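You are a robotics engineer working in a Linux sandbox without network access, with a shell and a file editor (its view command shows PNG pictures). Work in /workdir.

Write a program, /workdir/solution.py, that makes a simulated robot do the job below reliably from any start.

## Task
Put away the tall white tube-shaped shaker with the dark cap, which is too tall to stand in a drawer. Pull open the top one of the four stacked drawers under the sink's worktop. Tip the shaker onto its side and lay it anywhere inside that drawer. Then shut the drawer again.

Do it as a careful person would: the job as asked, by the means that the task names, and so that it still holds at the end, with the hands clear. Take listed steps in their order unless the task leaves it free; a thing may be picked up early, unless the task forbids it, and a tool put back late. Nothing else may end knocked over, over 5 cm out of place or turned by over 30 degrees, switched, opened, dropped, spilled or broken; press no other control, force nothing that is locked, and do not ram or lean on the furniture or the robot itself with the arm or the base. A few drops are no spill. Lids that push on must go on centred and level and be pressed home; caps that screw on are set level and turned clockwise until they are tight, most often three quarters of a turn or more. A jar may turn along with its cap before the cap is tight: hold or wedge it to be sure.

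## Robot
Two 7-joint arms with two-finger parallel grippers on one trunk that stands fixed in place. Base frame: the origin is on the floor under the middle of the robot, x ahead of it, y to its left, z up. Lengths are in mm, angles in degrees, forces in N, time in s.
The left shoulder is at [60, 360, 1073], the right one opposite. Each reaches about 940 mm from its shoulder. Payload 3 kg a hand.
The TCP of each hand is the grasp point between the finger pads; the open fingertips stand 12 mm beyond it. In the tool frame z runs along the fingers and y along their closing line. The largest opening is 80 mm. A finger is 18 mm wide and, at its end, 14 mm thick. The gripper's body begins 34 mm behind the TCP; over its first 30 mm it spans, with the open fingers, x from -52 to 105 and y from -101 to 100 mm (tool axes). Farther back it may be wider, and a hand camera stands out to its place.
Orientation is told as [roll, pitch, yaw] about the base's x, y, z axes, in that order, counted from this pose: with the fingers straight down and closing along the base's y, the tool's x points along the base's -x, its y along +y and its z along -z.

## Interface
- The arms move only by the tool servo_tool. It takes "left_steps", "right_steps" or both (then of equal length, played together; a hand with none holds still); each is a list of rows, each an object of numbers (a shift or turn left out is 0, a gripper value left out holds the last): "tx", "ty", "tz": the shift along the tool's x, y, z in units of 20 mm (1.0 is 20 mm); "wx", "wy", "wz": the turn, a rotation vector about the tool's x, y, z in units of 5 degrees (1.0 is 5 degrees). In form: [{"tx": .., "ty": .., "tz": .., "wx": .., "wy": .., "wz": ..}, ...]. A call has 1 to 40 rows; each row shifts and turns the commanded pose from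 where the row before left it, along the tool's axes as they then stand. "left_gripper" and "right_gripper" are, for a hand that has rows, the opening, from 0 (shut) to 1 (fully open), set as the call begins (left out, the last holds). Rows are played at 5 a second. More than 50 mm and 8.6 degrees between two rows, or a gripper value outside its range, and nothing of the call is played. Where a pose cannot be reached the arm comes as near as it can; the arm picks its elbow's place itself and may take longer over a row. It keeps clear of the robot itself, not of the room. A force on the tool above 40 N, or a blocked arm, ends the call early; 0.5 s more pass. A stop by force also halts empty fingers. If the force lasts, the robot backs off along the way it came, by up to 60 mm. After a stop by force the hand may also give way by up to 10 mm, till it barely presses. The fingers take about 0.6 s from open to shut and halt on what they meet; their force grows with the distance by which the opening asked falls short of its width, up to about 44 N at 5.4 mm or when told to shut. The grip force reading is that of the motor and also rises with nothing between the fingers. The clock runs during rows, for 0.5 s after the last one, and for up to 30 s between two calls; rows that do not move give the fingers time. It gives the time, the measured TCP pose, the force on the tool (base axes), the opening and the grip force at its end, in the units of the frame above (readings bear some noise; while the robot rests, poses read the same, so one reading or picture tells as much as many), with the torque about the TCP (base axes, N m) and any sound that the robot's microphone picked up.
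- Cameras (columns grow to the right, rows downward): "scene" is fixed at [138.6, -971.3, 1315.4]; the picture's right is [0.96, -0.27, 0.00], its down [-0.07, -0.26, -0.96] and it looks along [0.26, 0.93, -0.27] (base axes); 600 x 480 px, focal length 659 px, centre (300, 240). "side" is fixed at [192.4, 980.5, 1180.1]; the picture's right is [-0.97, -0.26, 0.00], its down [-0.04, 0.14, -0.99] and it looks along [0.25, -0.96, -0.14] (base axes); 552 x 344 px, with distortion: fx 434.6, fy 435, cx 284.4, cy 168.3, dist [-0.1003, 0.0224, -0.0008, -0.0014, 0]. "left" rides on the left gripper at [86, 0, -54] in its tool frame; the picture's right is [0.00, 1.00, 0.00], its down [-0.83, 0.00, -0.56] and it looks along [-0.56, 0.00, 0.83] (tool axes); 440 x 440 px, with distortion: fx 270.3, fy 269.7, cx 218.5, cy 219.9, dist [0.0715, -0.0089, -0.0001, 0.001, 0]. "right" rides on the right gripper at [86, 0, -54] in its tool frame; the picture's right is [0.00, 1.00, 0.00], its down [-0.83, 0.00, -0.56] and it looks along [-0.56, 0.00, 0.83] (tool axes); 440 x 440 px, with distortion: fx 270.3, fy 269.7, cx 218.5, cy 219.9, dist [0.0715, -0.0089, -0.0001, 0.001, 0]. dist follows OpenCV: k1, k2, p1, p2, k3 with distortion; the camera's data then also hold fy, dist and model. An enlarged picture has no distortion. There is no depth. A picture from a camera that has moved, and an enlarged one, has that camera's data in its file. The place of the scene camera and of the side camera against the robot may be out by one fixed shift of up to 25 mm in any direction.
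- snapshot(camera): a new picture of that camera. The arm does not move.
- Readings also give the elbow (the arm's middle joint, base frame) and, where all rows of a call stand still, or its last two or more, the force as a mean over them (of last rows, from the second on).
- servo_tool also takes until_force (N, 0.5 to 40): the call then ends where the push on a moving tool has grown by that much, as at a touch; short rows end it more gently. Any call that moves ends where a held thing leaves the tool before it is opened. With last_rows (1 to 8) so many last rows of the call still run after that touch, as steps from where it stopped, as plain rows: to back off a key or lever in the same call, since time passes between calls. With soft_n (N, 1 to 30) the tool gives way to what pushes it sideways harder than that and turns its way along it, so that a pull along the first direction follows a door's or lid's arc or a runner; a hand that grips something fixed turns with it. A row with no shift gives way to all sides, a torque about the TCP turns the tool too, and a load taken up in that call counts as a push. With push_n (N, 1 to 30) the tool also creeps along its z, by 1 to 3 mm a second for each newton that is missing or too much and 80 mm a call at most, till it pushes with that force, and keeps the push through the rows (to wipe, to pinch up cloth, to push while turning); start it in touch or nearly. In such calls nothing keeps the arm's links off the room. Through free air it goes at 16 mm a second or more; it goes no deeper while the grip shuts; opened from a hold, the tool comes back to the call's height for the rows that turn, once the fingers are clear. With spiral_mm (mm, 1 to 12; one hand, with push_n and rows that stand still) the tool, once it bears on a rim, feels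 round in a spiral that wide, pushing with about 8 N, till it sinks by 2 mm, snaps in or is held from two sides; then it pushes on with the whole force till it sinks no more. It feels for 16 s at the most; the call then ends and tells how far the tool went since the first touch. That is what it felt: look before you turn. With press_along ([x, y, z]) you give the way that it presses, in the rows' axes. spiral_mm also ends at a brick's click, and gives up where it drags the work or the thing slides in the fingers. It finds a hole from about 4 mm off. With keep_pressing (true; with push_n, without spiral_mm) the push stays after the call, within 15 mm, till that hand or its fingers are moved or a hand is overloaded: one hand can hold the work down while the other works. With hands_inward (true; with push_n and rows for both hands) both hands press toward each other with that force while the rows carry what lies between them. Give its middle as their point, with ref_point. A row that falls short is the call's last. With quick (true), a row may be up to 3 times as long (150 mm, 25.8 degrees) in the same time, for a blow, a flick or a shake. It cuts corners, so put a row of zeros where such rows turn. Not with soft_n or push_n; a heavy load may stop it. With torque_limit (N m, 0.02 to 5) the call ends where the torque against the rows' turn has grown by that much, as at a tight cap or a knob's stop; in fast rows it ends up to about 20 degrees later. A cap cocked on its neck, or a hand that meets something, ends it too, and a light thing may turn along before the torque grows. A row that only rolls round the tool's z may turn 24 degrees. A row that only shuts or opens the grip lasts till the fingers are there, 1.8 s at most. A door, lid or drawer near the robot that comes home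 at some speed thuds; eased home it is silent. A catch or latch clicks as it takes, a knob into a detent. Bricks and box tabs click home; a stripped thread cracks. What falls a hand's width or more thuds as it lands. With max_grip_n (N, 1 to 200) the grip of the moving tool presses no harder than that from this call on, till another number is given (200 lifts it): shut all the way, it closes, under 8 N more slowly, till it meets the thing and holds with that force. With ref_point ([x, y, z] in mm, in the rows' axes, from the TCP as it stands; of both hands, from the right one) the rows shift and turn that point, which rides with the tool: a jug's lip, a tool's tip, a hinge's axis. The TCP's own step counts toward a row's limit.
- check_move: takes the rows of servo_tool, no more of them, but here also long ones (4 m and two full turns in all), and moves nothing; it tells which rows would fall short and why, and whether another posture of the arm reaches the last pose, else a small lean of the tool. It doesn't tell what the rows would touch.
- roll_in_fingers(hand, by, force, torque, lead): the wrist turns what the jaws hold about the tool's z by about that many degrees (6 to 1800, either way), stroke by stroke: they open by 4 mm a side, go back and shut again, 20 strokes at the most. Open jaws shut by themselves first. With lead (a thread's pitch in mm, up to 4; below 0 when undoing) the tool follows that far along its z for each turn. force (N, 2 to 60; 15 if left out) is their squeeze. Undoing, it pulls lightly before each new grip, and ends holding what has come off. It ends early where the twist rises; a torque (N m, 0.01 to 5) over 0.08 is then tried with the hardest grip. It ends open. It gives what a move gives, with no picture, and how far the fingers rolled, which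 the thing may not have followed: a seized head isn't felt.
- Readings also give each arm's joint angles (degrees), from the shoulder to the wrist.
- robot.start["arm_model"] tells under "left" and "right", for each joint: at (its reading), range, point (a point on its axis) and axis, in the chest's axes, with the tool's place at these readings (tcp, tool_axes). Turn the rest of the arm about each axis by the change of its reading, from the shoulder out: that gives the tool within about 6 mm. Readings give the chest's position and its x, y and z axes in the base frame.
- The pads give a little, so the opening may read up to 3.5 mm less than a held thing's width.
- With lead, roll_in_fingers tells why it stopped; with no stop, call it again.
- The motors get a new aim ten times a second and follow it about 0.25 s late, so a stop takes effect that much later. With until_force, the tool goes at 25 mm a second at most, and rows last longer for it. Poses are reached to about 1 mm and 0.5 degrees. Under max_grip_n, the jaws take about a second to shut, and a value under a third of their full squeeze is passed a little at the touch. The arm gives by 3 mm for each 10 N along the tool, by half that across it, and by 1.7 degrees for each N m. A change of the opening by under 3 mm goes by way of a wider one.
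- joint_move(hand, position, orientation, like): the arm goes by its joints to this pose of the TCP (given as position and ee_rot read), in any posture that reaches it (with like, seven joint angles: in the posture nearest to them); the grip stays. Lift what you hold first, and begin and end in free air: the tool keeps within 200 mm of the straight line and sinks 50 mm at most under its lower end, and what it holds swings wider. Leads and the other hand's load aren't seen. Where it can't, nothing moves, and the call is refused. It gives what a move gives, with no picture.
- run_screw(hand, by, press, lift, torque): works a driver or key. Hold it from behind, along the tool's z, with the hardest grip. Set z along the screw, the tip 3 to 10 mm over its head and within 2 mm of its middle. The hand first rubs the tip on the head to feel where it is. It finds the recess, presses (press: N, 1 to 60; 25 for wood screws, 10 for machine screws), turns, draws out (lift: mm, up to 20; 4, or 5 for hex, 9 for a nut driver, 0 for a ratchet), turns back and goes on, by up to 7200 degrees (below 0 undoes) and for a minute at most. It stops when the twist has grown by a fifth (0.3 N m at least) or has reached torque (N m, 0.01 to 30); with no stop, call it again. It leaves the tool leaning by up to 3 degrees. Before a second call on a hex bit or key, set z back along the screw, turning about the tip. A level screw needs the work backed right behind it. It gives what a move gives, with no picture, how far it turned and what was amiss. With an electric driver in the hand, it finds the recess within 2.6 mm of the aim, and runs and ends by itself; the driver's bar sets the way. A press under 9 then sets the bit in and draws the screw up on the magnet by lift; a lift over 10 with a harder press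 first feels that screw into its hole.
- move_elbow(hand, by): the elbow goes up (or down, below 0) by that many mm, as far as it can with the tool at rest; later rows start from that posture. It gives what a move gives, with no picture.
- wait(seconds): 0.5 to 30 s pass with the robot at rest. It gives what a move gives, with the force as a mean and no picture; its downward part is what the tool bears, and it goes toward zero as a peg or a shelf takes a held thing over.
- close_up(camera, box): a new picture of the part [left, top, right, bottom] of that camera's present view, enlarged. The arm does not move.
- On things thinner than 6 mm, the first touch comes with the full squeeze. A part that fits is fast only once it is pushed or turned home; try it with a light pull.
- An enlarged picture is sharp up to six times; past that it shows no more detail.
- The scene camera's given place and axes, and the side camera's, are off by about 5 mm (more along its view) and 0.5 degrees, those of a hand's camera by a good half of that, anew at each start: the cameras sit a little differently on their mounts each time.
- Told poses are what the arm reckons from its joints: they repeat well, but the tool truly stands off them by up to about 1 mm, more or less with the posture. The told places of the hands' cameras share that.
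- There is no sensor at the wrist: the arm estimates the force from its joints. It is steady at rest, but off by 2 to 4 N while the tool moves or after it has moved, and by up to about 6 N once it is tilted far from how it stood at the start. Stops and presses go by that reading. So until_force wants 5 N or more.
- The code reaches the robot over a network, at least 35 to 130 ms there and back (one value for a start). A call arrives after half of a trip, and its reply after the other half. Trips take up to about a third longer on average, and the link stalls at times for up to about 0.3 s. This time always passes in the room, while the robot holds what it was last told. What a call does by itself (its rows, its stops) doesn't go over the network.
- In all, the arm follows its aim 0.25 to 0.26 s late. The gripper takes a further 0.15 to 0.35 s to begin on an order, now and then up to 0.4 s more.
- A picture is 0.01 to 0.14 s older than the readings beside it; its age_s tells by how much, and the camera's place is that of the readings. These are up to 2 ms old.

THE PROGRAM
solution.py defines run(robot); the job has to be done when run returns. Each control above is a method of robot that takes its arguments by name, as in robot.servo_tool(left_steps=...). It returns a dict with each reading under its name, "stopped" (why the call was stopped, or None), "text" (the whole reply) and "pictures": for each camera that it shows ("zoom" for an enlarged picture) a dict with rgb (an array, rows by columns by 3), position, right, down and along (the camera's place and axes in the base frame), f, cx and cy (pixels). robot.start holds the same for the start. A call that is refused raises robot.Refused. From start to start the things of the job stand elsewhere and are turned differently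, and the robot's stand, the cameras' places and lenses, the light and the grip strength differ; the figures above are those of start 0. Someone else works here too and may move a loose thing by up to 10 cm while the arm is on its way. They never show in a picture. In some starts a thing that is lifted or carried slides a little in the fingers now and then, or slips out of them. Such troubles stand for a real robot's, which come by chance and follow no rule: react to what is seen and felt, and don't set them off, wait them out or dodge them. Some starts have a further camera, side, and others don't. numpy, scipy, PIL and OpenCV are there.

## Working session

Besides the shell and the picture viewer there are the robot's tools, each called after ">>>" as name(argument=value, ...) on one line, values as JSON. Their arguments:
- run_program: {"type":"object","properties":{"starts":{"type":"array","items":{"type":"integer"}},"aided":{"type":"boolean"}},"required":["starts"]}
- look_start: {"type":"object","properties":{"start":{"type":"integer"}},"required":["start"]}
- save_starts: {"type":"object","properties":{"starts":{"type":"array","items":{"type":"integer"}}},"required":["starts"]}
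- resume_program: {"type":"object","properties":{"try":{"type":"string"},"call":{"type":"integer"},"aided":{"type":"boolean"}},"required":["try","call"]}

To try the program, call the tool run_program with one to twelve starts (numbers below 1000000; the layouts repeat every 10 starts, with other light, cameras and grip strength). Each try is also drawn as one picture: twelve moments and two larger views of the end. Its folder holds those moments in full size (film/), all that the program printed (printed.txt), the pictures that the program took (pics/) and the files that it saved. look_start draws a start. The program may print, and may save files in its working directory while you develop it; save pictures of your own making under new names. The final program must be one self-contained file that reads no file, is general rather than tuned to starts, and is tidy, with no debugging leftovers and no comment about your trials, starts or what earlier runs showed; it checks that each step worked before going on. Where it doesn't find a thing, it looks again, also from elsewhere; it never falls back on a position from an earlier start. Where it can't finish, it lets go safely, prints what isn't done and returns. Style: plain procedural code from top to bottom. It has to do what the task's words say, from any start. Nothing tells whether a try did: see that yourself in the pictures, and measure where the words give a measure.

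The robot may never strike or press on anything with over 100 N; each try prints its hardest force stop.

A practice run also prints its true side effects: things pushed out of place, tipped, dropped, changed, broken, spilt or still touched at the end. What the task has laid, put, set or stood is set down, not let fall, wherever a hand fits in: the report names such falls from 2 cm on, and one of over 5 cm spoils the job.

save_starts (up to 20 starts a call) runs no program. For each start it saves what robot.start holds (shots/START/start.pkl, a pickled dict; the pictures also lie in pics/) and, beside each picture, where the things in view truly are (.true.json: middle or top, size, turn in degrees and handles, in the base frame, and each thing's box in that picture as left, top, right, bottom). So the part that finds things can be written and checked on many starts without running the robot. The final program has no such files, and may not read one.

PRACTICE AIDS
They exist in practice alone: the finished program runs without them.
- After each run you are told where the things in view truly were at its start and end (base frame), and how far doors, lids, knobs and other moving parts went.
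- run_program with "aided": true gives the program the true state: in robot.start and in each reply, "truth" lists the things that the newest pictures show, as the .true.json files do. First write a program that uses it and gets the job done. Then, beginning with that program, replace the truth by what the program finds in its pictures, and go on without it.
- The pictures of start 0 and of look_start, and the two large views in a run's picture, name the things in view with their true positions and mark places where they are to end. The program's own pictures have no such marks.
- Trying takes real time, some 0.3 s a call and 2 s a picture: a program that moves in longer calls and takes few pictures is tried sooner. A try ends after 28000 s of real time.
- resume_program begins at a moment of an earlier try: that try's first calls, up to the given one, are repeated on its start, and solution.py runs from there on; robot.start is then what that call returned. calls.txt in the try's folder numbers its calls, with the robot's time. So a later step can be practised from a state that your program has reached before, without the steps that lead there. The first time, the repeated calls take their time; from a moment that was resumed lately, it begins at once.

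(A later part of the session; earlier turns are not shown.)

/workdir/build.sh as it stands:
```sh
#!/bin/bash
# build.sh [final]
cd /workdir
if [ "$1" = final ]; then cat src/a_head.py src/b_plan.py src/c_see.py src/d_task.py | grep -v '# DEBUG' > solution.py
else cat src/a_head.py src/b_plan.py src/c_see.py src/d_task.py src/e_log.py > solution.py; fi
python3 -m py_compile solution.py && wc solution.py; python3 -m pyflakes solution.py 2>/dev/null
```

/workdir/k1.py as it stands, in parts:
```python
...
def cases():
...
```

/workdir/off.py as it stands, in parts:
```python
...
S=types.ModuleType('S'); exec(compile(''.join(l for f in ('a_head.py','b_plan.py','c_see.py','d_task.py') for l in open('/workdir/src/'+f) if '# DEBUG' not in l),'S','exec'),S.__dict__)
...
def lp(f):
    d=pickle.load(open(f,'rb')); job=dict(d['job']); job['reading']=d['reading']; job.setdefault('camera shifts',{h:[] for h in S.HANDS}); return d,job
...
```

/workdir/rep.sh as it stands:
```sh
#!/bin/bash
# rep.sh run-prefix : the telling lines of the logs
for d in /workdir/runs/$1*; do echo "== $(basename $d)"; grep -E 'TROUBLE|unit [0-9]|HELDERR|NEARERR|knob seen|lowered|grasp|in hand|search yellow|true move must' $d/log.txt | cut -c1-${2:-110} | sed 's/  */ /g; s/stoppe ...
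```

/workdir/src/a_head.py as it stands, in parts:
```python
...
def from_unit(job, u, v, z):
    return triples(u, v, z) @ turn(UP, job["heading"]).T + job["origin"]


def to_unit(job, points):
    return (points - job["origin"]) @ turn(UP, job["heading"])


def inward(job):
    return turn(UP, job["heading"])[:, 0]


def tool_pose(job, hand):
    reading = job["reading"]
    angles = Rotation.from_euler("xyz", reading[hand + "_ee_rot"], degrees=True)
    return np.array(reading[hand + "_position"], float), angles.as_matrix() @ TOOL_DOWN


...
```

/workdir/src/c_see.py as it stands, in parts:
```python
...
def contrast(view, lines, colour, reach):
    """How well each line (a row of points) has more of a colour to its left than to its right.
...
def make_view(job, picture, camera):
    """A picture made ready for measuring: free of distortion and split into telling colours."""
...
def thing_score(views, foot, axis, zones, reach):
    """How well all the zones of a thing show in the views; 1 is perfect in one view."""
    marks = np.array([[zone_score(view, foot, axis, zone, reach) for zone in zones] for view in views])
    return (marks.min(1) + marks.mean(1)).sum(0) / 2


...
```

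View /workdir/runs/016_start103/film.png

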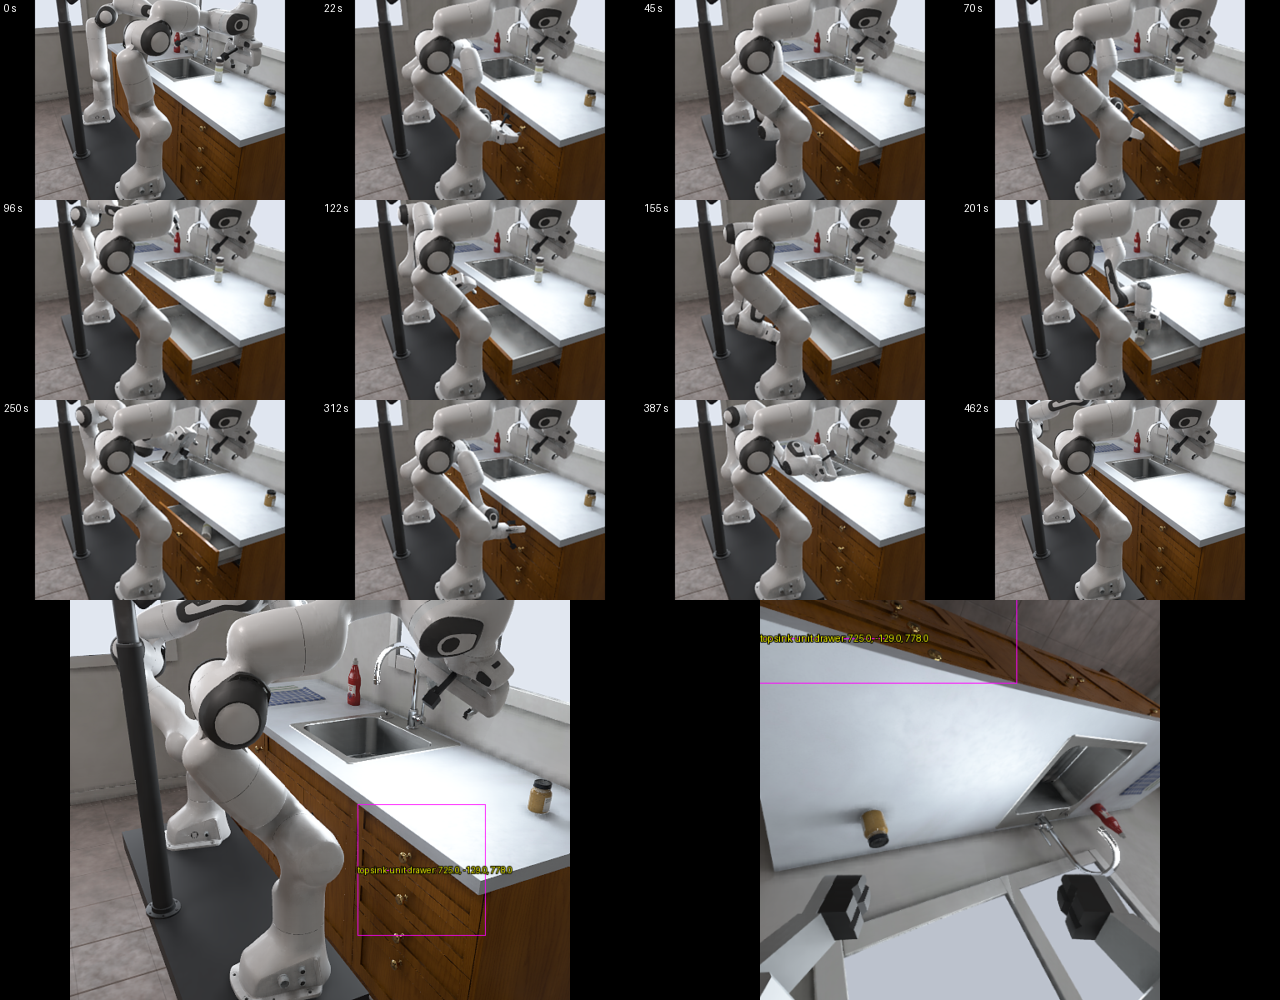

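```bash
cd /workdir && ./build.sh
```

```text
 1202  7732 60209 solution.py
```

>>> run_program(starts=[103], aided=true)

```text
start 103: the program ran to its end; ended at 228 s after 136 calls; force stops 0; side effects: none; picture: runs/017_start103/film.png
truly, at the start (base frame, mm): top sink unit drawer middle [725.0, -129.0, 778.0], slid to 0.0 (shut 0.0, open 475.0); garlic powder shaker middle [856.0, 213.0, 994.0], turned 70.0 degrees; garlic shaker flip lid middle [857.0, 213.0, 1084.0], turned to -0.0 degrees (shut 0.0, open 135.0); garlic shaker cap middle [856.0, 213.0, 1071.0], turned 70.0 degrees; lid middle [888.0, -230.0, 993.0], turned 90.0 degrees
truly, at the end (base frame, mm): top sink unit drawer middle [725.0, -129.0, 778.0], slid to 0.0 (shut 0.0, open 475.0); garlic powder shaker middle [650.0, -176.0, 786.0], turned 142.0 degrees
truly, parts that move: top sink unit drawer slides from 0 (shut) to 475 (open) mm: 0 at the start, 0 to 299 on the way, 0 at the end; garlic shaker flip lid turns from 0 (shut) to 135 (open) degrees: -0 at the start, -0 to -0 on the way, -0 at the end; second sink unit drawer slides from 0 (shut) to 475 (open) mm: 0 at the start, 0 to 0 on the way, 0 at the end; third sink unit drawer slides from 0 (shut) to 475 (open) mm: 0 at the start, 0 to 0 on the way, 0 at the end; tap lever turns from 0 (shut) to 40 (open) degrees: -0 at the start, -0 to -0 on the way, -0 at the end; tap spout turns from 0 (shut) to 60 (open) degrees: 0 at the start, 0 to 0 on the way, 0 at the end
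The shaker lies in the top drawer, and the drawer is shut.
```

```bash
cd /workdir && cat off.py; cat runs/016_start103/pics/060_left.json | head -c 1500; echo; ./rep.sh 017; grep -E "servo_tool|knob" runs/017_start103/log.txt | cut -c1-200 | head -40; python3 - <<'EOF'
from PIL import Image, ImageDraw
fs=['022_left','033_left','050_left','060_left','061_right','080_left','105_left','106_right','115_left','170_left','179_left','195_left','204_left','220_left','229_left','245_left']
im=Image.new('RGB',(4*330,4*330))
for i,f in enumerate(fs):
    p=Image.open(f'/workdir/runs/016_start103/pics/{f}.png').resize((330,330)); ImageDraw.Draw(p).text((5,5),f,fill='yellow'); im.paste(p,(i%4*330,i//4*330))
im.save('/workdir/m.png')
EOF
```

```text
import types,pickle,glob,numpy as np,cv2,time,warnings,sys,os,copy
np.set_printoptions(precision=1,suppress=True,linewidth=200)
S=types.ModuleType('S'); exec(compile(''.join(l for f in ('a_head.py','b_plan.py','c_see.py','d_task.py') for l in open('/workdir/src/'+f) if '# DEBUG' not in l),'S','exec'),S.__dict__)
def true_unit(T):
    d=T['top sink unit drawer']; a=np.array(d['axis']); o=np.array(d['handles'][0])-a*d.get('now',0)
    return np.array([o[0],o[1],np.degrees(np.arctan2(-a[1],-a[0]))])
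def lp(f):
    d=pickle.load(open(f,'rb')); job=dict(d['job']); job['reading']=d['reading']; job.setdefault('camera shifts',{h:[] for h in S.HANDS}); return d,job
def lv(f):
    d,j=lp(f); return d,j,S.make_view(j,d['pic'],d['cam'])
def draw(pic,view,lines,k=2):
    K=np.array([[pic['f'],0,pic['cx']],[0,pic.get('fy',pic['f']),pic['cy']],[0,0,1]])
    im=cv2.undistort(pic['rgb'],K,np.array(pic.get('dist',np.zeros(5)),float))[:,:,::-1].copy()
    im[view['depth']<250]=im[view['depth']<250]//2+np.array([60,0,0],np.uint8)
    im=cv2.resize(im,None,fx=k,fy=k,interpolation=cv2.INTER_CUBIC)
    for l in lines:
        p=(l.reshape(-1,3)-view['eye'])@view['matrix'].T
        if (p[:,2]>1).all(): cv2.polylines(im,[(((p[:,:2]/p[:,2:])+.5)*k*16-8).astype(np.int32)],False,(0,0,255),1,cv2.LINE_AA,4)
    return im
{"position": [145.1, -95.5, 922.9], "right": [0.0093, -0.9655, 0.2602], "down": [-0.9127, -0.1144, -0.3923], "along": [0.4086, -0.2338, -0.8823], "f": 270.3, "cx": 218.5, "cy": 219.9, "fy": 269.7, "dist": [0.0715, -0.0089, -0.0001, 0.001, 0], "model": "radial", "age_s": 0.025}
== 017_start103
unit 4 [ 494.3 -126.1 -0.2] [200.7 119.3];unit 4 [ 495.9 -128.2 -0. ] [274.1 198.4];S 2  [357.9 340.1]  1.16;K left -0.0 -4.7 -0.2 0.61;K left -148.5 -153.3 -0.8 0.70;K left -148.5 -153.7 -0.5 0.59;K left -298.8 -299.8 -0.7 0.35;S 2  [356.1 339.8]  1.19;grasp left 300.0 0.0 88.0 [0.8 0.6 0. ] {'left': np.float64(11.573163166368193), 'right': np.float64(21.26;S 1  [357.1 339.8]  0.69;NEARERR [-0. -0.4 -3.2] jar [ 1.4 -0.4];S 1  [356.3 339.1]  0.87;NEARERR [ 0. -0.2 -4.3] jar [ 1.4 -0.4];S 1  [358.1 339.9]  0.87;NEARERR [-0. 0.1 -2.4] jar [ 1.4 -0.4];in hand [87.8 1.7 0. ] [89.8 1.6 -2.2] 1.19;true held [-87.9 -0.2 4.6] [100. 0. -0.] HELDERR 6.7;in hand [89.8 1.6 0. ] [89.4 5. 1.7] 1.45;true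 held [-89.7 1. 8.8] [100. -0.5 -2. ] HELDERR 4.7;lowered [-0.8 -0.9 7. ] [-131.6 -50.9 795.6] ;S 2 False 760.0 [-200.5 -112. 787. ] [64.6 76.3 0. ] 0.83;K left -298.8 -304.2 -1.6 0.20;K left -298.8 -304.2 -1.6 0.20;K left -151.1 -156.4 -0.6 0.50;K left -151.1 -155.2 -0.4 0.66;K left 0.3 -4.6 -0.4 0.58;
4.2 plan the knob 50 33.9 left 249 [  56.5   44.8   11.7  115.2 -113.3   81.   -22.3] True
4.3    25.3 servo_tool left {'left_steps': 7, 'left_gripper': 0.75} [ 441.3 -128.2  803.9] gap 60.1 0.1 [-1.1, 0.0, 0.1] 
4.4 knob seen left -0.0 -4.7 -0.2 0.61
4.4    26.6 servo_tool left {'left_steps': 2} [ 460.9 -128.6  800.7] gap 60.1 0.1 [-2.0, -0.9, -1.1] 
4.4    28.6 servo_tool left {'left_steps': 3, 'until_force': 12} [ 495.7 -128.4  796.2] gap 60.1 0.1 [-2.3, -0.6, -0.5] 
4.4    31.7 servo_tool left {'left_steps': 7, 'left_gripper': 0.0, 'soft_n': 6, 'max_grip_n': 24} [ 495.8 -128.6  795.5] gap 34.4 24.1 [-1.0, -3.1, -0.5] 
4.4    34.5 servo_tool left {'left_steps': 11, 'soft_n': 8} [ 372.9 -128.3  795.7] gap 34.4 24.5 [2.1, 5.5, -0.1] 
4.4    37.1 servo_tool left {'left_steps': 10, 'until_force': 18} [ 347.3 -128.5  795.6] gap 34.4 24.5 [2.5, 8.6, 0.0] 
4.4    40.1 servo_tool left {'left_steps': 7, 'left_gripper': 0.75} [ 347.3 -128.4  795.6] gap 60.5 0.0 [-1.3, 0.8, -0.7] 
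4.4    41.6 servo_tool left {'left_steps': 4} [ 289.8 -132.7  803.2] gap 60.5 0.1 [0.1, -0.1, 0.1] 
4.5 knob seen left -148.5 -153.3 -0.8 0.70
4.5    44.2 servo_tool left {'left_steps': 7, 'left_gripper': 1.0} [ 289.4 -132.9  803.4] gap 80.0 0.0 [-0.1, 0.1, 0.1] 
5.5 plan the knob 203 33.9 left 226 [  49.2   28.6   26.5  132.2 -104.9   63.1  -10.6] True
5.5    62.8 servo_tool left {'left_steps': 7, 'left_gripper': 0.75} [ 300.2 -120.9  823.7] gap 60.1 0.0 [-1.4, 0.0, -0.5] 
5.6 knob seen left -148.5 -153.7 -0.5 0.59
5.6    64.1 servo_tool left {'left_steps': 2} [ 317.5 -123.7  814.3] gap 60.1 0.1 [-2.5, 1.4, 0.1] 
5.7    66.1 servo_tool left {'left_steps': 3, 'until_force': 12} [ 346.9 -128.4  795.3] gap 60.1 0.1 [-2.6, 1.3, 0.4] 
5.7    69.1 servo_tool left {'left_steps': 7, 'left_gripper': 0.0, 'soft_n': 6, 'max_grip_n': 24} [ 346.8 -128.4  795.4] gap 33.6 24.1 [-2.9, 0.2, 0.8] 
5.7    71.9 servo_tool left {'left_steps': 11, 'soft_n': 8} [ 220.9 -128.   795.2] gap 33.6 23.7 [1.5, -3.3, -0.2] 
5.7    74.4 servo_tool left {'left_steps': 9, 'until_force': 18} [ 196.5 -128.1  795.6] gap 33.6 24.1 [3.3, -2.4, -0.1] 
5.7    77.2 servo_tool left {'left_steps': 7, 'left_gripper': 0.75} [ 196.5 -128.1  795.6] gap 59.6 0.1 [-0.9, -0.2, -0.3] 
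5.7    78.6 servo_tool left {'left_steps': 4} [ 147.7 -120.5  824.2] gap 59.6 0.0 [-0.2, -0.5, -0.7] 
5.8 knob seen left -298.8 -299.8 -0.7 0.35
5.8    81.3 servo_tool left {'left_steps': 7, 'left_gripper': 1.0} [ 147.6 -120.4  824.1] gap 79.8 0.0 [-0.5, 0.0, -0.4] 
9.8    102.7 servo_tool left {'left_steps': 13} [761.2 148.2 997.2] gap 79.8 0.0 [-1.1, -0.2, 0.8] 
10.1    104.9 servo_tool left {'left_steps': 5} [809.3 181.5 998.3] gap 79.8 0.0 [-1.7, 0.2, -0.4] 
10.4    107.1 servo_tool left {'left_steps': 5} [852.9 210.7 997.9] gap 79.8 0.1 [-0.6, 0.2, 0.1] 
10.4    109.5 servo_tool left {'left_steps': 7, 'left_gripper': 0.0, 'max_grip_n': 200} [852.8 210.4 997.8] gap 51.0 29.9 [-0.5, 0.2, 0.5] 
10.4    111.0 servo_tool left {'left_steps': 4} [ 852.3  210.3 1027.9] gap 51.0 29.9 [-0.6, 0.3, -1.5] 
13.7    128.7 servo_tool left {'left_steps': 15, 'until_force': 8} [ 362.  -179.5  809. ] gap 50.8 29.2 [0.2, 1.6, 0.9] 
13.7    131.1 servo_tool left {'left_steps': 28, 'until_force': 8} [ 364.3 -179.1  795.6] gap 50.8 29.0 [-1.1, 1.0, -1.0] stopped in row 9 (left hand): the force on the tool changed by as much as was 
13.7    133.5 servo_tool left {'left_steps': 7, 'left_gripper': 1.0} [ 364.4 -179.2  795.6] gap 79.8 0.1 [-1.5, 0.7, -0.2] 
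13.7    137.1 servo_tool left {'left_steps': 15} [ 361.1 -178.   963.5] gap 79.8 0.1 [0.6, 0.8, -0.7] 
16.1 plan the knob 152 34.0 left 226 [ 82.3  25.3  13.2 133.8 -84.5  64.9  -6.8] False
16.4 plan the knob 147 34.0 left 226 [ 52.1  33.6  44.2 133.7 -93.6  79.7  -6.6] True
16.5    155.6 servo_tool left {'left_steps': 7, 'left_gripper': 0.75} [ 150.4 -119.9  823.9] gap 59.8 0.1 [-2.2, 0.1, 0.7] 
16.5 knob seen left -298.8 -304.2 -1.6 0.20
16.6 knob seen left -298.8 -304.2 -1.6 0.20
16.6    157.1 servo_tool left {'left_steps': 2} [ 167.4 -124.5  814.5] gap 59.8 0.0 [-1.2, 0.0, -0.3] 
16.6    159.1 servo_tool left {'left_steps': 3, 'until_force': 12} [ 195.7 -128.7  795.7] gap 59.8 0.2 [-2.7, -0.7, -0.9] 
```

View /workdir/m.png

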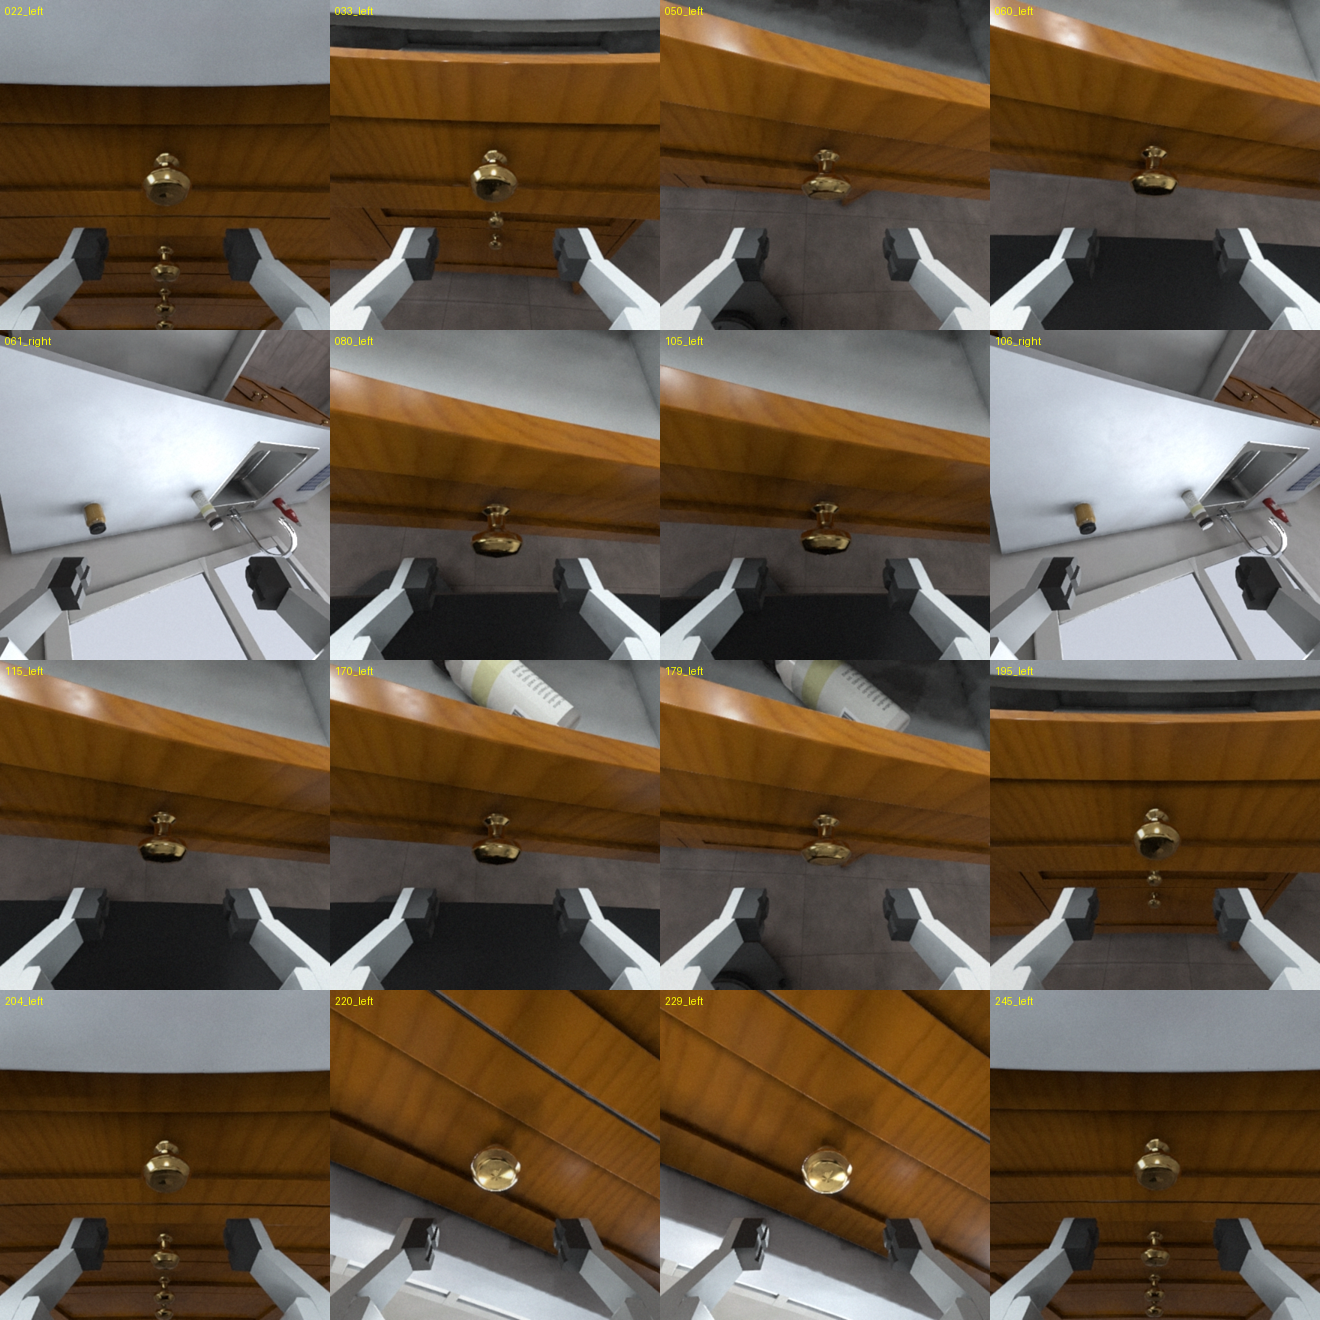

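```bash
cd /workdir && cat k1.py; cat > k2.py <<'EOF'
from off import *
import json
from PIL import Image
from scipy.spatial.transform import Rotation
d,j=lp(sorted(glob.glob('runs/017_start103/09_left.pkl'))[0])
def load(f,j):
    pic=json.load(open(f+'.json')); pic['rgb']=np.array(Image.open(f+'.png').convert('RGB'))
    A0=np.array([d['pic'][k] for k in ('right','down','along')]).T; p0,R0=S.tool_pose(dict(reading=d['reading']),'left')
    A=np.array([pic[k] for k in ('right','down','along')]).T; R=A@A0.T@R0
    p=np.array(pic['position'])-R@R0.T@(np.array(d['pic']['position'])-p0)
    r=dict(d['reading']); r['left_position']=p; r['left_ee_rot']=Rotation.from_matrix(R@S.TOOL_DOWN).as_euler('xyz',degrees=True)
    r['left_joint angles']=[-18.9,-47,5,131,-5,71,20]
    j=dict(j,reading=r); return pic,j,p,R
if __name__=='__main__':
  for n,op in (('022',0),('033',149),('050',149),('060',299),('080',299),('105',299),('115',299),('170',299),('179',150),('195',150),('204',0),('220',0),('229',0),('245',0),('254',0),('275',0),('284',0),('300',0),('308',0)):
    pic,jj,p,R=load(f'runs/016_start103/pics/{n}_left',dict(j,opening=float(op)))
    v=S.make_view(jj,pic,'left')
    us=np.arange(-op-30,-op+36,3.0)
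    sc=np.array([S.thing_score([v],S.from_unit(jj,u,np.arange(-9,10,1.5),S.KNOB_HEIGHT),-S.inward(jj),S.KNOB_ZONES,4/3).max() for u in us])
    print(n,'aimed at',S.to_unit(jj,p+55*R[:,2]),'best u',us[sc.argmax()],(100*sc).round().astype(int))
EOF
python3 k2.py
```

```text
from off import *
def cases():
    C=[]
    for r in sorted(glob.glob('runs/01[0-9]_*')):
        last=None
        for l in open(r+'/log.txt'):
            w=l.split()
            if len(w)>2 and w[1]=='picture': last=f'{r}/{int(w[2]):02d}_{w[3]}.pkl'
            if 'knob seen' in l:
                d,j,v=lv(last); T=d['truth']
                if 'top sink unit drawer' not in T: continue
                k=S.to_unit(j,np.array(T['top sink unit drawer']['handles'][0]))
                C.append((last[5:],j,{x:v[x] for x in ('eye','focal','matrix','depth','brass','dark','orange')},k))
    return C
if __name__=='__main__':
    C=cases(); print(len(C))
    for name,j,v,k in C:
        def score(rows,reach): return S.thing_score([v],S.from_unit(j,*rows.T,796),-S.inward(j),S.KNOB_ZONES,reach)
        G=S.grid(np.arange(k[0]-40,k[0]+41,4),range(-32,33,4)); near=(np.abs(G-k[:2])<=5).all(1); far=(np.abs(G-k[:2])>=12).any(1)
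        a,ma=S.best_fit(score,G[near],(3,3),4); b,mb=S.best_fit(score,G[far],(3,3),4)
        ray=S.unit(S.from_unit(j,*k)-v['eye']); face=np.degrees(np.arccos(ray@S.inward(j)))
        if ma<0.6 or np.abs(a-k[:2]).max()>5: print(name,'angle %.0f'%face,'true',k,'exp %.0f'%-j['opening'],a-k[:2],'%.2f'%ma,'false',b-k[:2],'%.2f'%mb)
022 aimed at [  0.1   0.5 796.4] best u -3.0 [16 15  7 14  3 10 15 30 47 53 31 25 28 31 26 19 14 18 11  7  5 18]
033 aimed at [-151.    -1.9  796.3] best u -152.0 [ 4 15 16 14 17 13 19 15 47 66 18 25 29 31 34 24 14  8 11  6 12 10]
050 aimed at [-148.1    0.9  796.2] best u -152.0 [ 6  5  3  8  4 13 -5 12 41 50 27 18 -1 -8  6 17 21 21 21 21 17 -1]
060 aimed at [-302.3   -1.3  796.2] best u -305.0 [ 2  9  7  7 12 -7  1 12 29 28 27 13  2 -8  9 13 22 22 21 21 11 -1]
080 aimed at [-281.4    0.5  795.3] best u -305.0 [  9   8   9   3  13   2   2   8  46  36  19  -7 -15   7  15  29  21  31  19   2   5   3]
105 aimed at [-280.7   -0.1  796. ] best u -302.0 [  9   9  10   7  10  13  -3   1  12  44  41  20  -5 -17   4  21  32  23  28  23   2   1]
115 aimed at [-298.8   -2.5  795.2] best u -287.0 [ 5  8  9 11  3  4  4 22 21 32 25 -4 -6  8 33 17 24 23 20 19  4  9]
170 aimed at [-297.8    0.2  795.2] best u -305.0 [  7   8   7  15   5  -1   6  14  45  38  21   3 -14   4  23  22  29  24  16  10  -4   0]
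179 aimed at [-149.5    0.5  796.9] best u -159.0 [  7   3   9   6   1   9  16  59  35  36  20  -1 -10   8  21  28  23  22  13  11   0   0]
195 aimed at [-158.3    0.6  796.6] best u -156.0 [22 20  7 13 13 14 20 58 67 24 19 32 33 37 28 17 11 14  8  4 12 18]
204 aimed at [ -1.8   0.1 795.7] best u -3.0 [16 16 12 10  4 12 13 23 50 67 24 26 33 25 34 21 19 17 11  6  8 18]
220 aimed at [ -4.5   0.2 796. ] best u -3.0 [11 14 22 21 41 34 32 42 65 67 57 44 28 19 19 23 18 14 12  8 11 10]
229 aimed at [ -2.4  -0.7 796. ] best u -3.0 [15 17 14 23 39 33 28 43 67 67 54 39 30 19 16 17 13 11 11 10  7  7]
245 aimed at [ -4.7   0.6 796.4] best u -3.0 [ 9 12 12  4 13 13  8 27 58 63 26 32 32 32 37 22 24 16 18  7 17 17]
254 aimed at [ -3.3  -0.1 795.9] best u -3.0 [14 15 11  3 12 13 17 22 44 61 25 26 34 26 33 23 17 12 15  8  6 14]
275 aimed at [ -4.5   0.4 795.8] best u -3.0 [22 23 20 32 33 36 47 40 54 70 60 39 31 28 22 12 16 16 10 11  7  8]
284 aimed at [ -2.2   0.1 795.4] best u -3.0 [14 24 20 27 42 33 34 41 56 71 62 34 30 31 15 10 12  9 16 10  9 12]
300 aimed at [ -4.5   0.4 796.7] best u -3.0 [17  8 12  8  0 18 10 23 42 70 24 29 26 28 30 34 13 16 17 11 10 17]
308 aimed at [ -1.6   0.2 796. ] best u -3.0 [15 14  7  7  4  8 25 26 56 67 16 28 32 34 31 20 16 16 11 10 15 11]
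```

```bash
cd /workdir && cat > k3.py <<'EOF'
from k1 import *
import k2
C=cases()
for n,op in (('033',149),('050',149),('060',299),('080',299),('105',301),('115',301),('170',301),('179',152),('195',152)):
    pic,jj,p,R=k2.load(f'runs/016_start103/pics/{n}_left',dict(k2.j,opening=float(op)))
    v=S.make_view(jj,pic,'left'); C.append(('103/'+n,jj,v,np.array([-op-2.,-0.5,796])))
C=[(n,{k:j[k] for k in('origin','heading','opening')},{x:(v[x].astype(np.float16) if x in('brass','orange','dark') else v[x]) for x in ('eye','focal','matrix','depth','brass','orange')},k) for n,j,v,k in C]
pickle.dump(C,open('knobs.pkl','wb')); print(len(C))
EOF
time python3 k3.py && cat > k4.py <<'EOF'
from off import *
C=pickle.load(open('knobs.pkl','rb'))
E=[]
for name,j,v,k in C:
    v=dict(v,brass=v['brass'].astype(np.float32),orange=v['orange'].astype(np.float32))
    eye=S.to_unit(j,v['eye'])
    if -k[0]<100: continue
    us=k[0]+np.arange(-40,41,1.0)
    f=S.contrast(v,S.from_unit(j,us[:,None]+S.FACE_BACK,np.linspace(-90,90,9),S.FACE_TOP),'orange',4/3)
    kn=np.array([S.thing_score([v],S.from_unit(j,u,k[1]+np.arange(-6,7,1.5),796),-S.inward(j),S.KNOB_ZONES,4/3).max() for u in us])
    far=np.abs(us-k[0])>10
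    print(name,'eye',(eye-[k[0],0,0]).round(),'face %4.0f %.2f far %.2f'%(us[f.argmax()]-k[0],f.max(),f[far].max()),'knob %4.0f %.2f far %.2f'%(us[kn.argmax()]-k[0],kn[~far].max(),kn[far].max()))
EOF
python3 k4.py > k4.txt; wc -l k4.txt; sort -k7,7 k4.txt | awk 'NR%3==0' | head -70; tail -9 k4.txt
```

```text
0 k4.txtTraceback (most recent call last):
  File "/workdir/k3.py", line 3, in <module>
    C=cases()
  File "/workdir/k1.py", line 6, in cases
    for l in open(r+'/log.txt'):
             ~~~~^^^^^^^^^^^^^^
FileNotFoundError: [Errno 2] No such file or directory: 'runs/016_start100/log.txt'

real	0m21.076s
user	0m19.447s
sys	0m2.207s
python3.13: can't open file '/workdir/k4.py': [Errno 2] No such file or directory
```

```bash
cd /workdir && sed -i "s#for r in sorted(glob.glob('runs/01\[0-9\]_\*')):#for r in sorted(os.path.dirname(x) for x in glob.glob('runs/01[0-9]_*/log.txt')):#; s#C.append((last\[5:\],j,{x:v\[x\] for x in ('eye','focal','matrix','depth','brass','dark','orange')},k))#C.append((last[5:],j,{x:v[x] for x in ('eye','focal','matrix','depth','brass','orange')},k))#" k1.py && time python3 k3.py; cat > k4.py <<'EOF'
from off import *
C=pickle.load(open('knobs.pkl','rb'))
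E=[]
for name,j,v,k in C:
    v=dict(v,brass=v['brass'].astype(np.float32),orange=v['orange'].astype(np.float32))
    eye=S.to_unit(j,v['eye'])
    if -k[0]<100: continue
    us=k[0]+np.arange(-40,41,1.0)
    f=S.contrast(v,S.from_unit(j,us[:,None]+S.FACE_BACK,np.linspace(-90,90,9),S.FACE_TOP),'orange',4/3)
    kn=np.array([S.thing_score([v],S.from_unit(j,u,k[1]+np.arange(-6,7,1.5),796),-S.inward(j),S.KNOB_ZONES,4/3).max() for u in us])
    far=np.abs(us-k[0])>10
    print(name,'eye %5.0f %5.0f %5.0f'%tuple(eye-[k[0],0,0]),'face %4.0f %.2f far %.2f'%(us[f.argmax()]-k[0],f.max(),f[far].max()),'knob %4.0f %.2f far %.2f'%(us[kn.argmax()]-k[0],kn[~far].max(),kn[far].max()))
EOF
python3 k4.py > k4.txt; wc -l k4.txt; sort -n -k5,5 k4.txt | awk 'NR%3==0' | head -80; tail -9 k4.txt
```

```text
299
200 k4.txt
012_start49/10_left.pkl eye  -127   -41   735 face  -18 0.99 far 0.99 knob   -4 0.75 far 0.40
011_start37/31_left.pkl eye  -126   -33   739 face  -16 0.99 far 0.99 knob   -3 0.67 far 0.42
015_start89/10_left.pkl eye  -130   -37   744 face  -16 0.99 far 0.99 knob   -2 0.72 far 0.43
012_start58/10_left.pkl eye  -132    14   762 face  -17 1.00 far 1.00 knob   -1 0.81 far 0.56
014_start68/49_left.pkl eye  -133    14   782 face  -17 1.00 far 1.00 knob   -4 0.83 far 0.62
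012_start58/27_left.pkl eye  -136     6   792 face  -17 1.00 far 1.00 knob   -7 0.85 far 0.71
010_start28/30_left.pkl eye  -145   -15   797 face  -16 0.75 far 0.75 knob   -6 0.75 far 0.69
012_start45/10_left.pkl eye  -142    -1   798 face  -18 0.99 far 0.99 knob  -11 0.66 far 0.67
011_start34/29_left.pkl eye  -129    13   818 face  -12 0.62 far 0.62 knob   -3 0.92 far 0.70
014_start66/10_right.pkl eye  -129   -35   830 face  -12 0.99 far 0.99 knob    1 0.80 far 0.50
012_start42/23_left.pkl eye  -134    38   834 face  -17 0.99 far 0.99 knob    5 0.75 far 0.63
014_start75/25_left.pkl eye  -132    40   835 face  -13 1.00 far 1.00 knob   -1 0.84 far 0.53
015_start85/10_left.pkl eye  -122    14   838 face  -19 1.00 far 1.00 knob    2 0.88 far 0.63
015_start85/27_left.pkl eye  -123    27   841 face  -19 1.00 far 1.00 knob    2 0.87 far 0.57
014_start75/10_left.pkl eye  -132    28   842 face  -11 1.00 far 1.00 knob    0 0.88 far 0.43
010_start20/25_left.pkl eye  -128     2   846 face  -14 0.50 far 0.50 knob    1 0.86 far 0.39
011_start36/10_right.pkl eye  -123   -37   850 face   -5 1.00 far 0.99 knob   -3 0.78 far 0.29
015_start80/10_left.pkl eye   -97   -77   865 face  -20 0.87 far 0.87 knob   -1 0.71 far 0.31
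014_start72/10_left.pkl eye  -107    48   875 face  -14 0.86 far 0.86 knob   -2 0.81 far 0.43
014_start68/22_right.pkl eye  -112    20   881 face  -25 0.99 far 0.99 knob   -3 0.77 far 0.37
011_start32/10_left.pkl eye   -97    51   883 face   -8 0.85 far 0.85 knob    0 0.74 far 0.32
011_start35/25_left.pkl eye  -112    -0   886 face  -10 0.97 far 0.97 knob    0 0.82 far 0.45
012_start47/10_left.pkl eye   -94    23   890 face  -15 0.95 far 0.95 knob    1 0.70 far 0.37
015_start83/29_left.pkl eye   -98     1   892 face  -15 0.98 far 0.98 knob    0 0.71 far 0.35
012_start57/27_left.pkl eye   -99    25   893 face  -19 0.94 far 0.94 knob   -1 0.74 far 0.37
011_start39/13_left.pkl eye   -86     3   894 face    3 0.90 far 0.81 knob    0 0.72 far 0.29
015_start80/12_left.pkl eye   -73   -70   894 face  -18 0.81 far 0.81 knob   -2 0.68 far 0.29
012_start41/10_left.pkl eye   -99    -7   895 face  -11 0.96 far 0.96 knob    1 0.77 far 0.34
014_start70/45_left.pkl eye   -97   -28   895 face    6 0.90 far 0.90 knob    1 0.73 far 0.35
012_start43/27_left.pkl eye   -97    -0   896 face  -18 0.92 far 0.92 knob   -2 0.69 far 0.38
013_start41/10_left.pkl eye   -99    -6   896 face  -12 0.95 far 0.95 knob    1 0.76 far 0.40
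011_start31/12_left.pkl eye   -70    55   898 face    5 0.72 far 0.67 knob    0 0.74 far 0.24
011_start31/25_left.pkl eye   -69    57   899 face    4 0.73 far 0.66 knob    0 0.71 far 0.22
017_start103/10_left.pkl eye   -98    -6   899 face   -4 0.96 far 0.81 knob   -2 0.74 far 0.35
017_start103/30_left.pkl eye   -95     0   900 face   -4 0.95 far 0.84 knob   -3 0.68 far 0.31
103/195 eye  -101     1   901 face   -3 0.96 far 0.78 knob   -3 0.72 far 0.39
014_start67/10_left.pkl eye  -100    -5   902 face    2 0.96 far 0.84 knob    0 0.70 far 0.29
015_start81/26_left.pkl eye   -59    59   903 face    3 0.73 far 0.70 knob    0 0.71 far 0.20
014_start70/11_left.pkl eye   -65   -63   905 face  -18 0.81 far 0.81 knob   -2 0.75 far 0.25
014_start70/12_left.pkl eye   -61   -66   906 face  -16 0.77 far 0.77 knob    0 0.59 far 0.21
011_start34/12_left.pkl eye   -24    68   908 face    0 0.62 far 0.33 knob    0 0.44 far 0.30
014_start70/44_left.pkl eye   -55   -63   908 face  -17 0.80 far 0.80 knob   -1 0.76 far 0.20
011_start30/29_left.pkl eye   -70     0   910 face    0 0.73 far 0.66 knob    0 0.63 far 0.30
015_start87/10_left.pkl eye   -81    19   912 face  -17 0.95 far 0.95 knob   -2 0.71 far 0.37
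011_start30/14_right.pkl eye   -72    -7   915 face   -1 0.85 far 0.65 knob   -1 0.58 far 0.25
011_start37/30_left.pkl eye   -27    68   918 face    1 0.74 far 0.37 knob   -1 0.50 far 0.33
015_start83/26_left.pkl eye   -50    33   919 face    0 0.62 far 0.50 knob   -2 0.39 far 0.20
012_start43/11_left.pkl eye   -49    33   921 face   -2 0.62 far 0.59 knob   -4 0.77 far 0.19
012_start43/26_left.pkl eye   -44    35   921 face   -1 0.74 far 0.53 knob   -2 0.73 far 0.26
012_start44/25_left.pkl eye    -7    30   921 face    0 0.50 far 0.30 knob   -1 0.56 far 0.29
103/115 eye   -43    33   924 face   -3 0.70 far 0.41 knob    3 0.38 far 0.22
017_start103/12_left.pkl eye   -47    36   925 face   -2 0.69 far 0.43 knob    1 0.40 far 0.24
103/060 eye   -49    34   925 face   -3 0.69 far 0.40 knob    0 0.35 far 0.22
103/170 eye   -41    36   925 face   -2 0.69 far 0.38 knob   -2 0.41 far 0.28
014_start73/30_left.pkl eye   -45    33   926 face    0 0.70 far 0.46 knob    4 0.35 far 0.25
014_start73/12_left.pkl eye   -46    31   927 face   -1 0.71 far 0.44 knob   -3 0.40 far 0.22
014_start74/15_left.pkl eye    -8    38   928 face    0 0.62 far 0.33 knob   -1 0.60 far 0.36
012_start47/12_left.pkl eye    -7    32   929 face   -1 0.62 far 0.25 knob   -3 0.56 far 0.26
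015_start84/12_left.pkl eye   -13    34   931 face   -1 0.75 far 0.36 knob   -2 0.58 far 0.30
012_start57/26_left.pkl eye    -8    34   932 face   -1 0.75 far 0.31 knob   -3 0.51 far 0.31
015_start84/28_left.pkl eye    -7    34   932 face   -1 0.75 far 0.39 knob   -2 0.57 far 0.27
012_start57/12_left.pkl eye   -11    36   933 face    0 0.75 far 0.31 knob   -1 0.56 far 0.30
014_start67/38_left.pkl eye    -5    37   935 face   -1 0.75 far 0.27 knob   -2 0.51 far 0.28
014_start67/37_left.pkl eye    -7    37   936 face   -1 0.75 far 0.40 knob   -2 0.53 far 0.25
011_start33/28_left.pkl eye     0     1   942 face    0 0.75 far 0.60 knob   -2 0.55 far 0.33
014_start73/13_right.pkl eye   134  -274  1332 face  -40 0.00 far 0.00 knob  -40 0.00 far 0.00
103/033 eye   -96    -5   900 face   -3 0.97 far 0.81 knob   -3 0.69 far 0.40
103/050 eye   -43    37   925 face   -2 0.74 far 0.53 knob   -2 0.61 far 0.22
103/060 eye   -49    34   925 face   -3 0.69 far 0.40 knob    0 0.35 far 0.22
103/080 eye   -26    36   925 face   -4 0.74 far 0.28 knob   -3 0.54 far 0.34
103/105 eye   -24    35   925 face    1 0.74 far 0.28 knob    1 0.42 far 0.30
103/115 eye   -43    33   924 face   -3 0.70 far 0.41 knob    3 0.38 far 0.22
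103/170 eye   -41    36   925 face   -2 0.69 far 0.38 knob   -2 0.41 far 0.28
103/179 eye   -42    37   926 face   -3 0.86 far 0.50 knob   -4 0.63 far 0.27
103/195 eye  -101     1   901 face   -3 0.96 far 0.78 knob   -3 0.72 far 0.39
real	0m23.588s
user	0m21.722s
sys	0m2.659s
```

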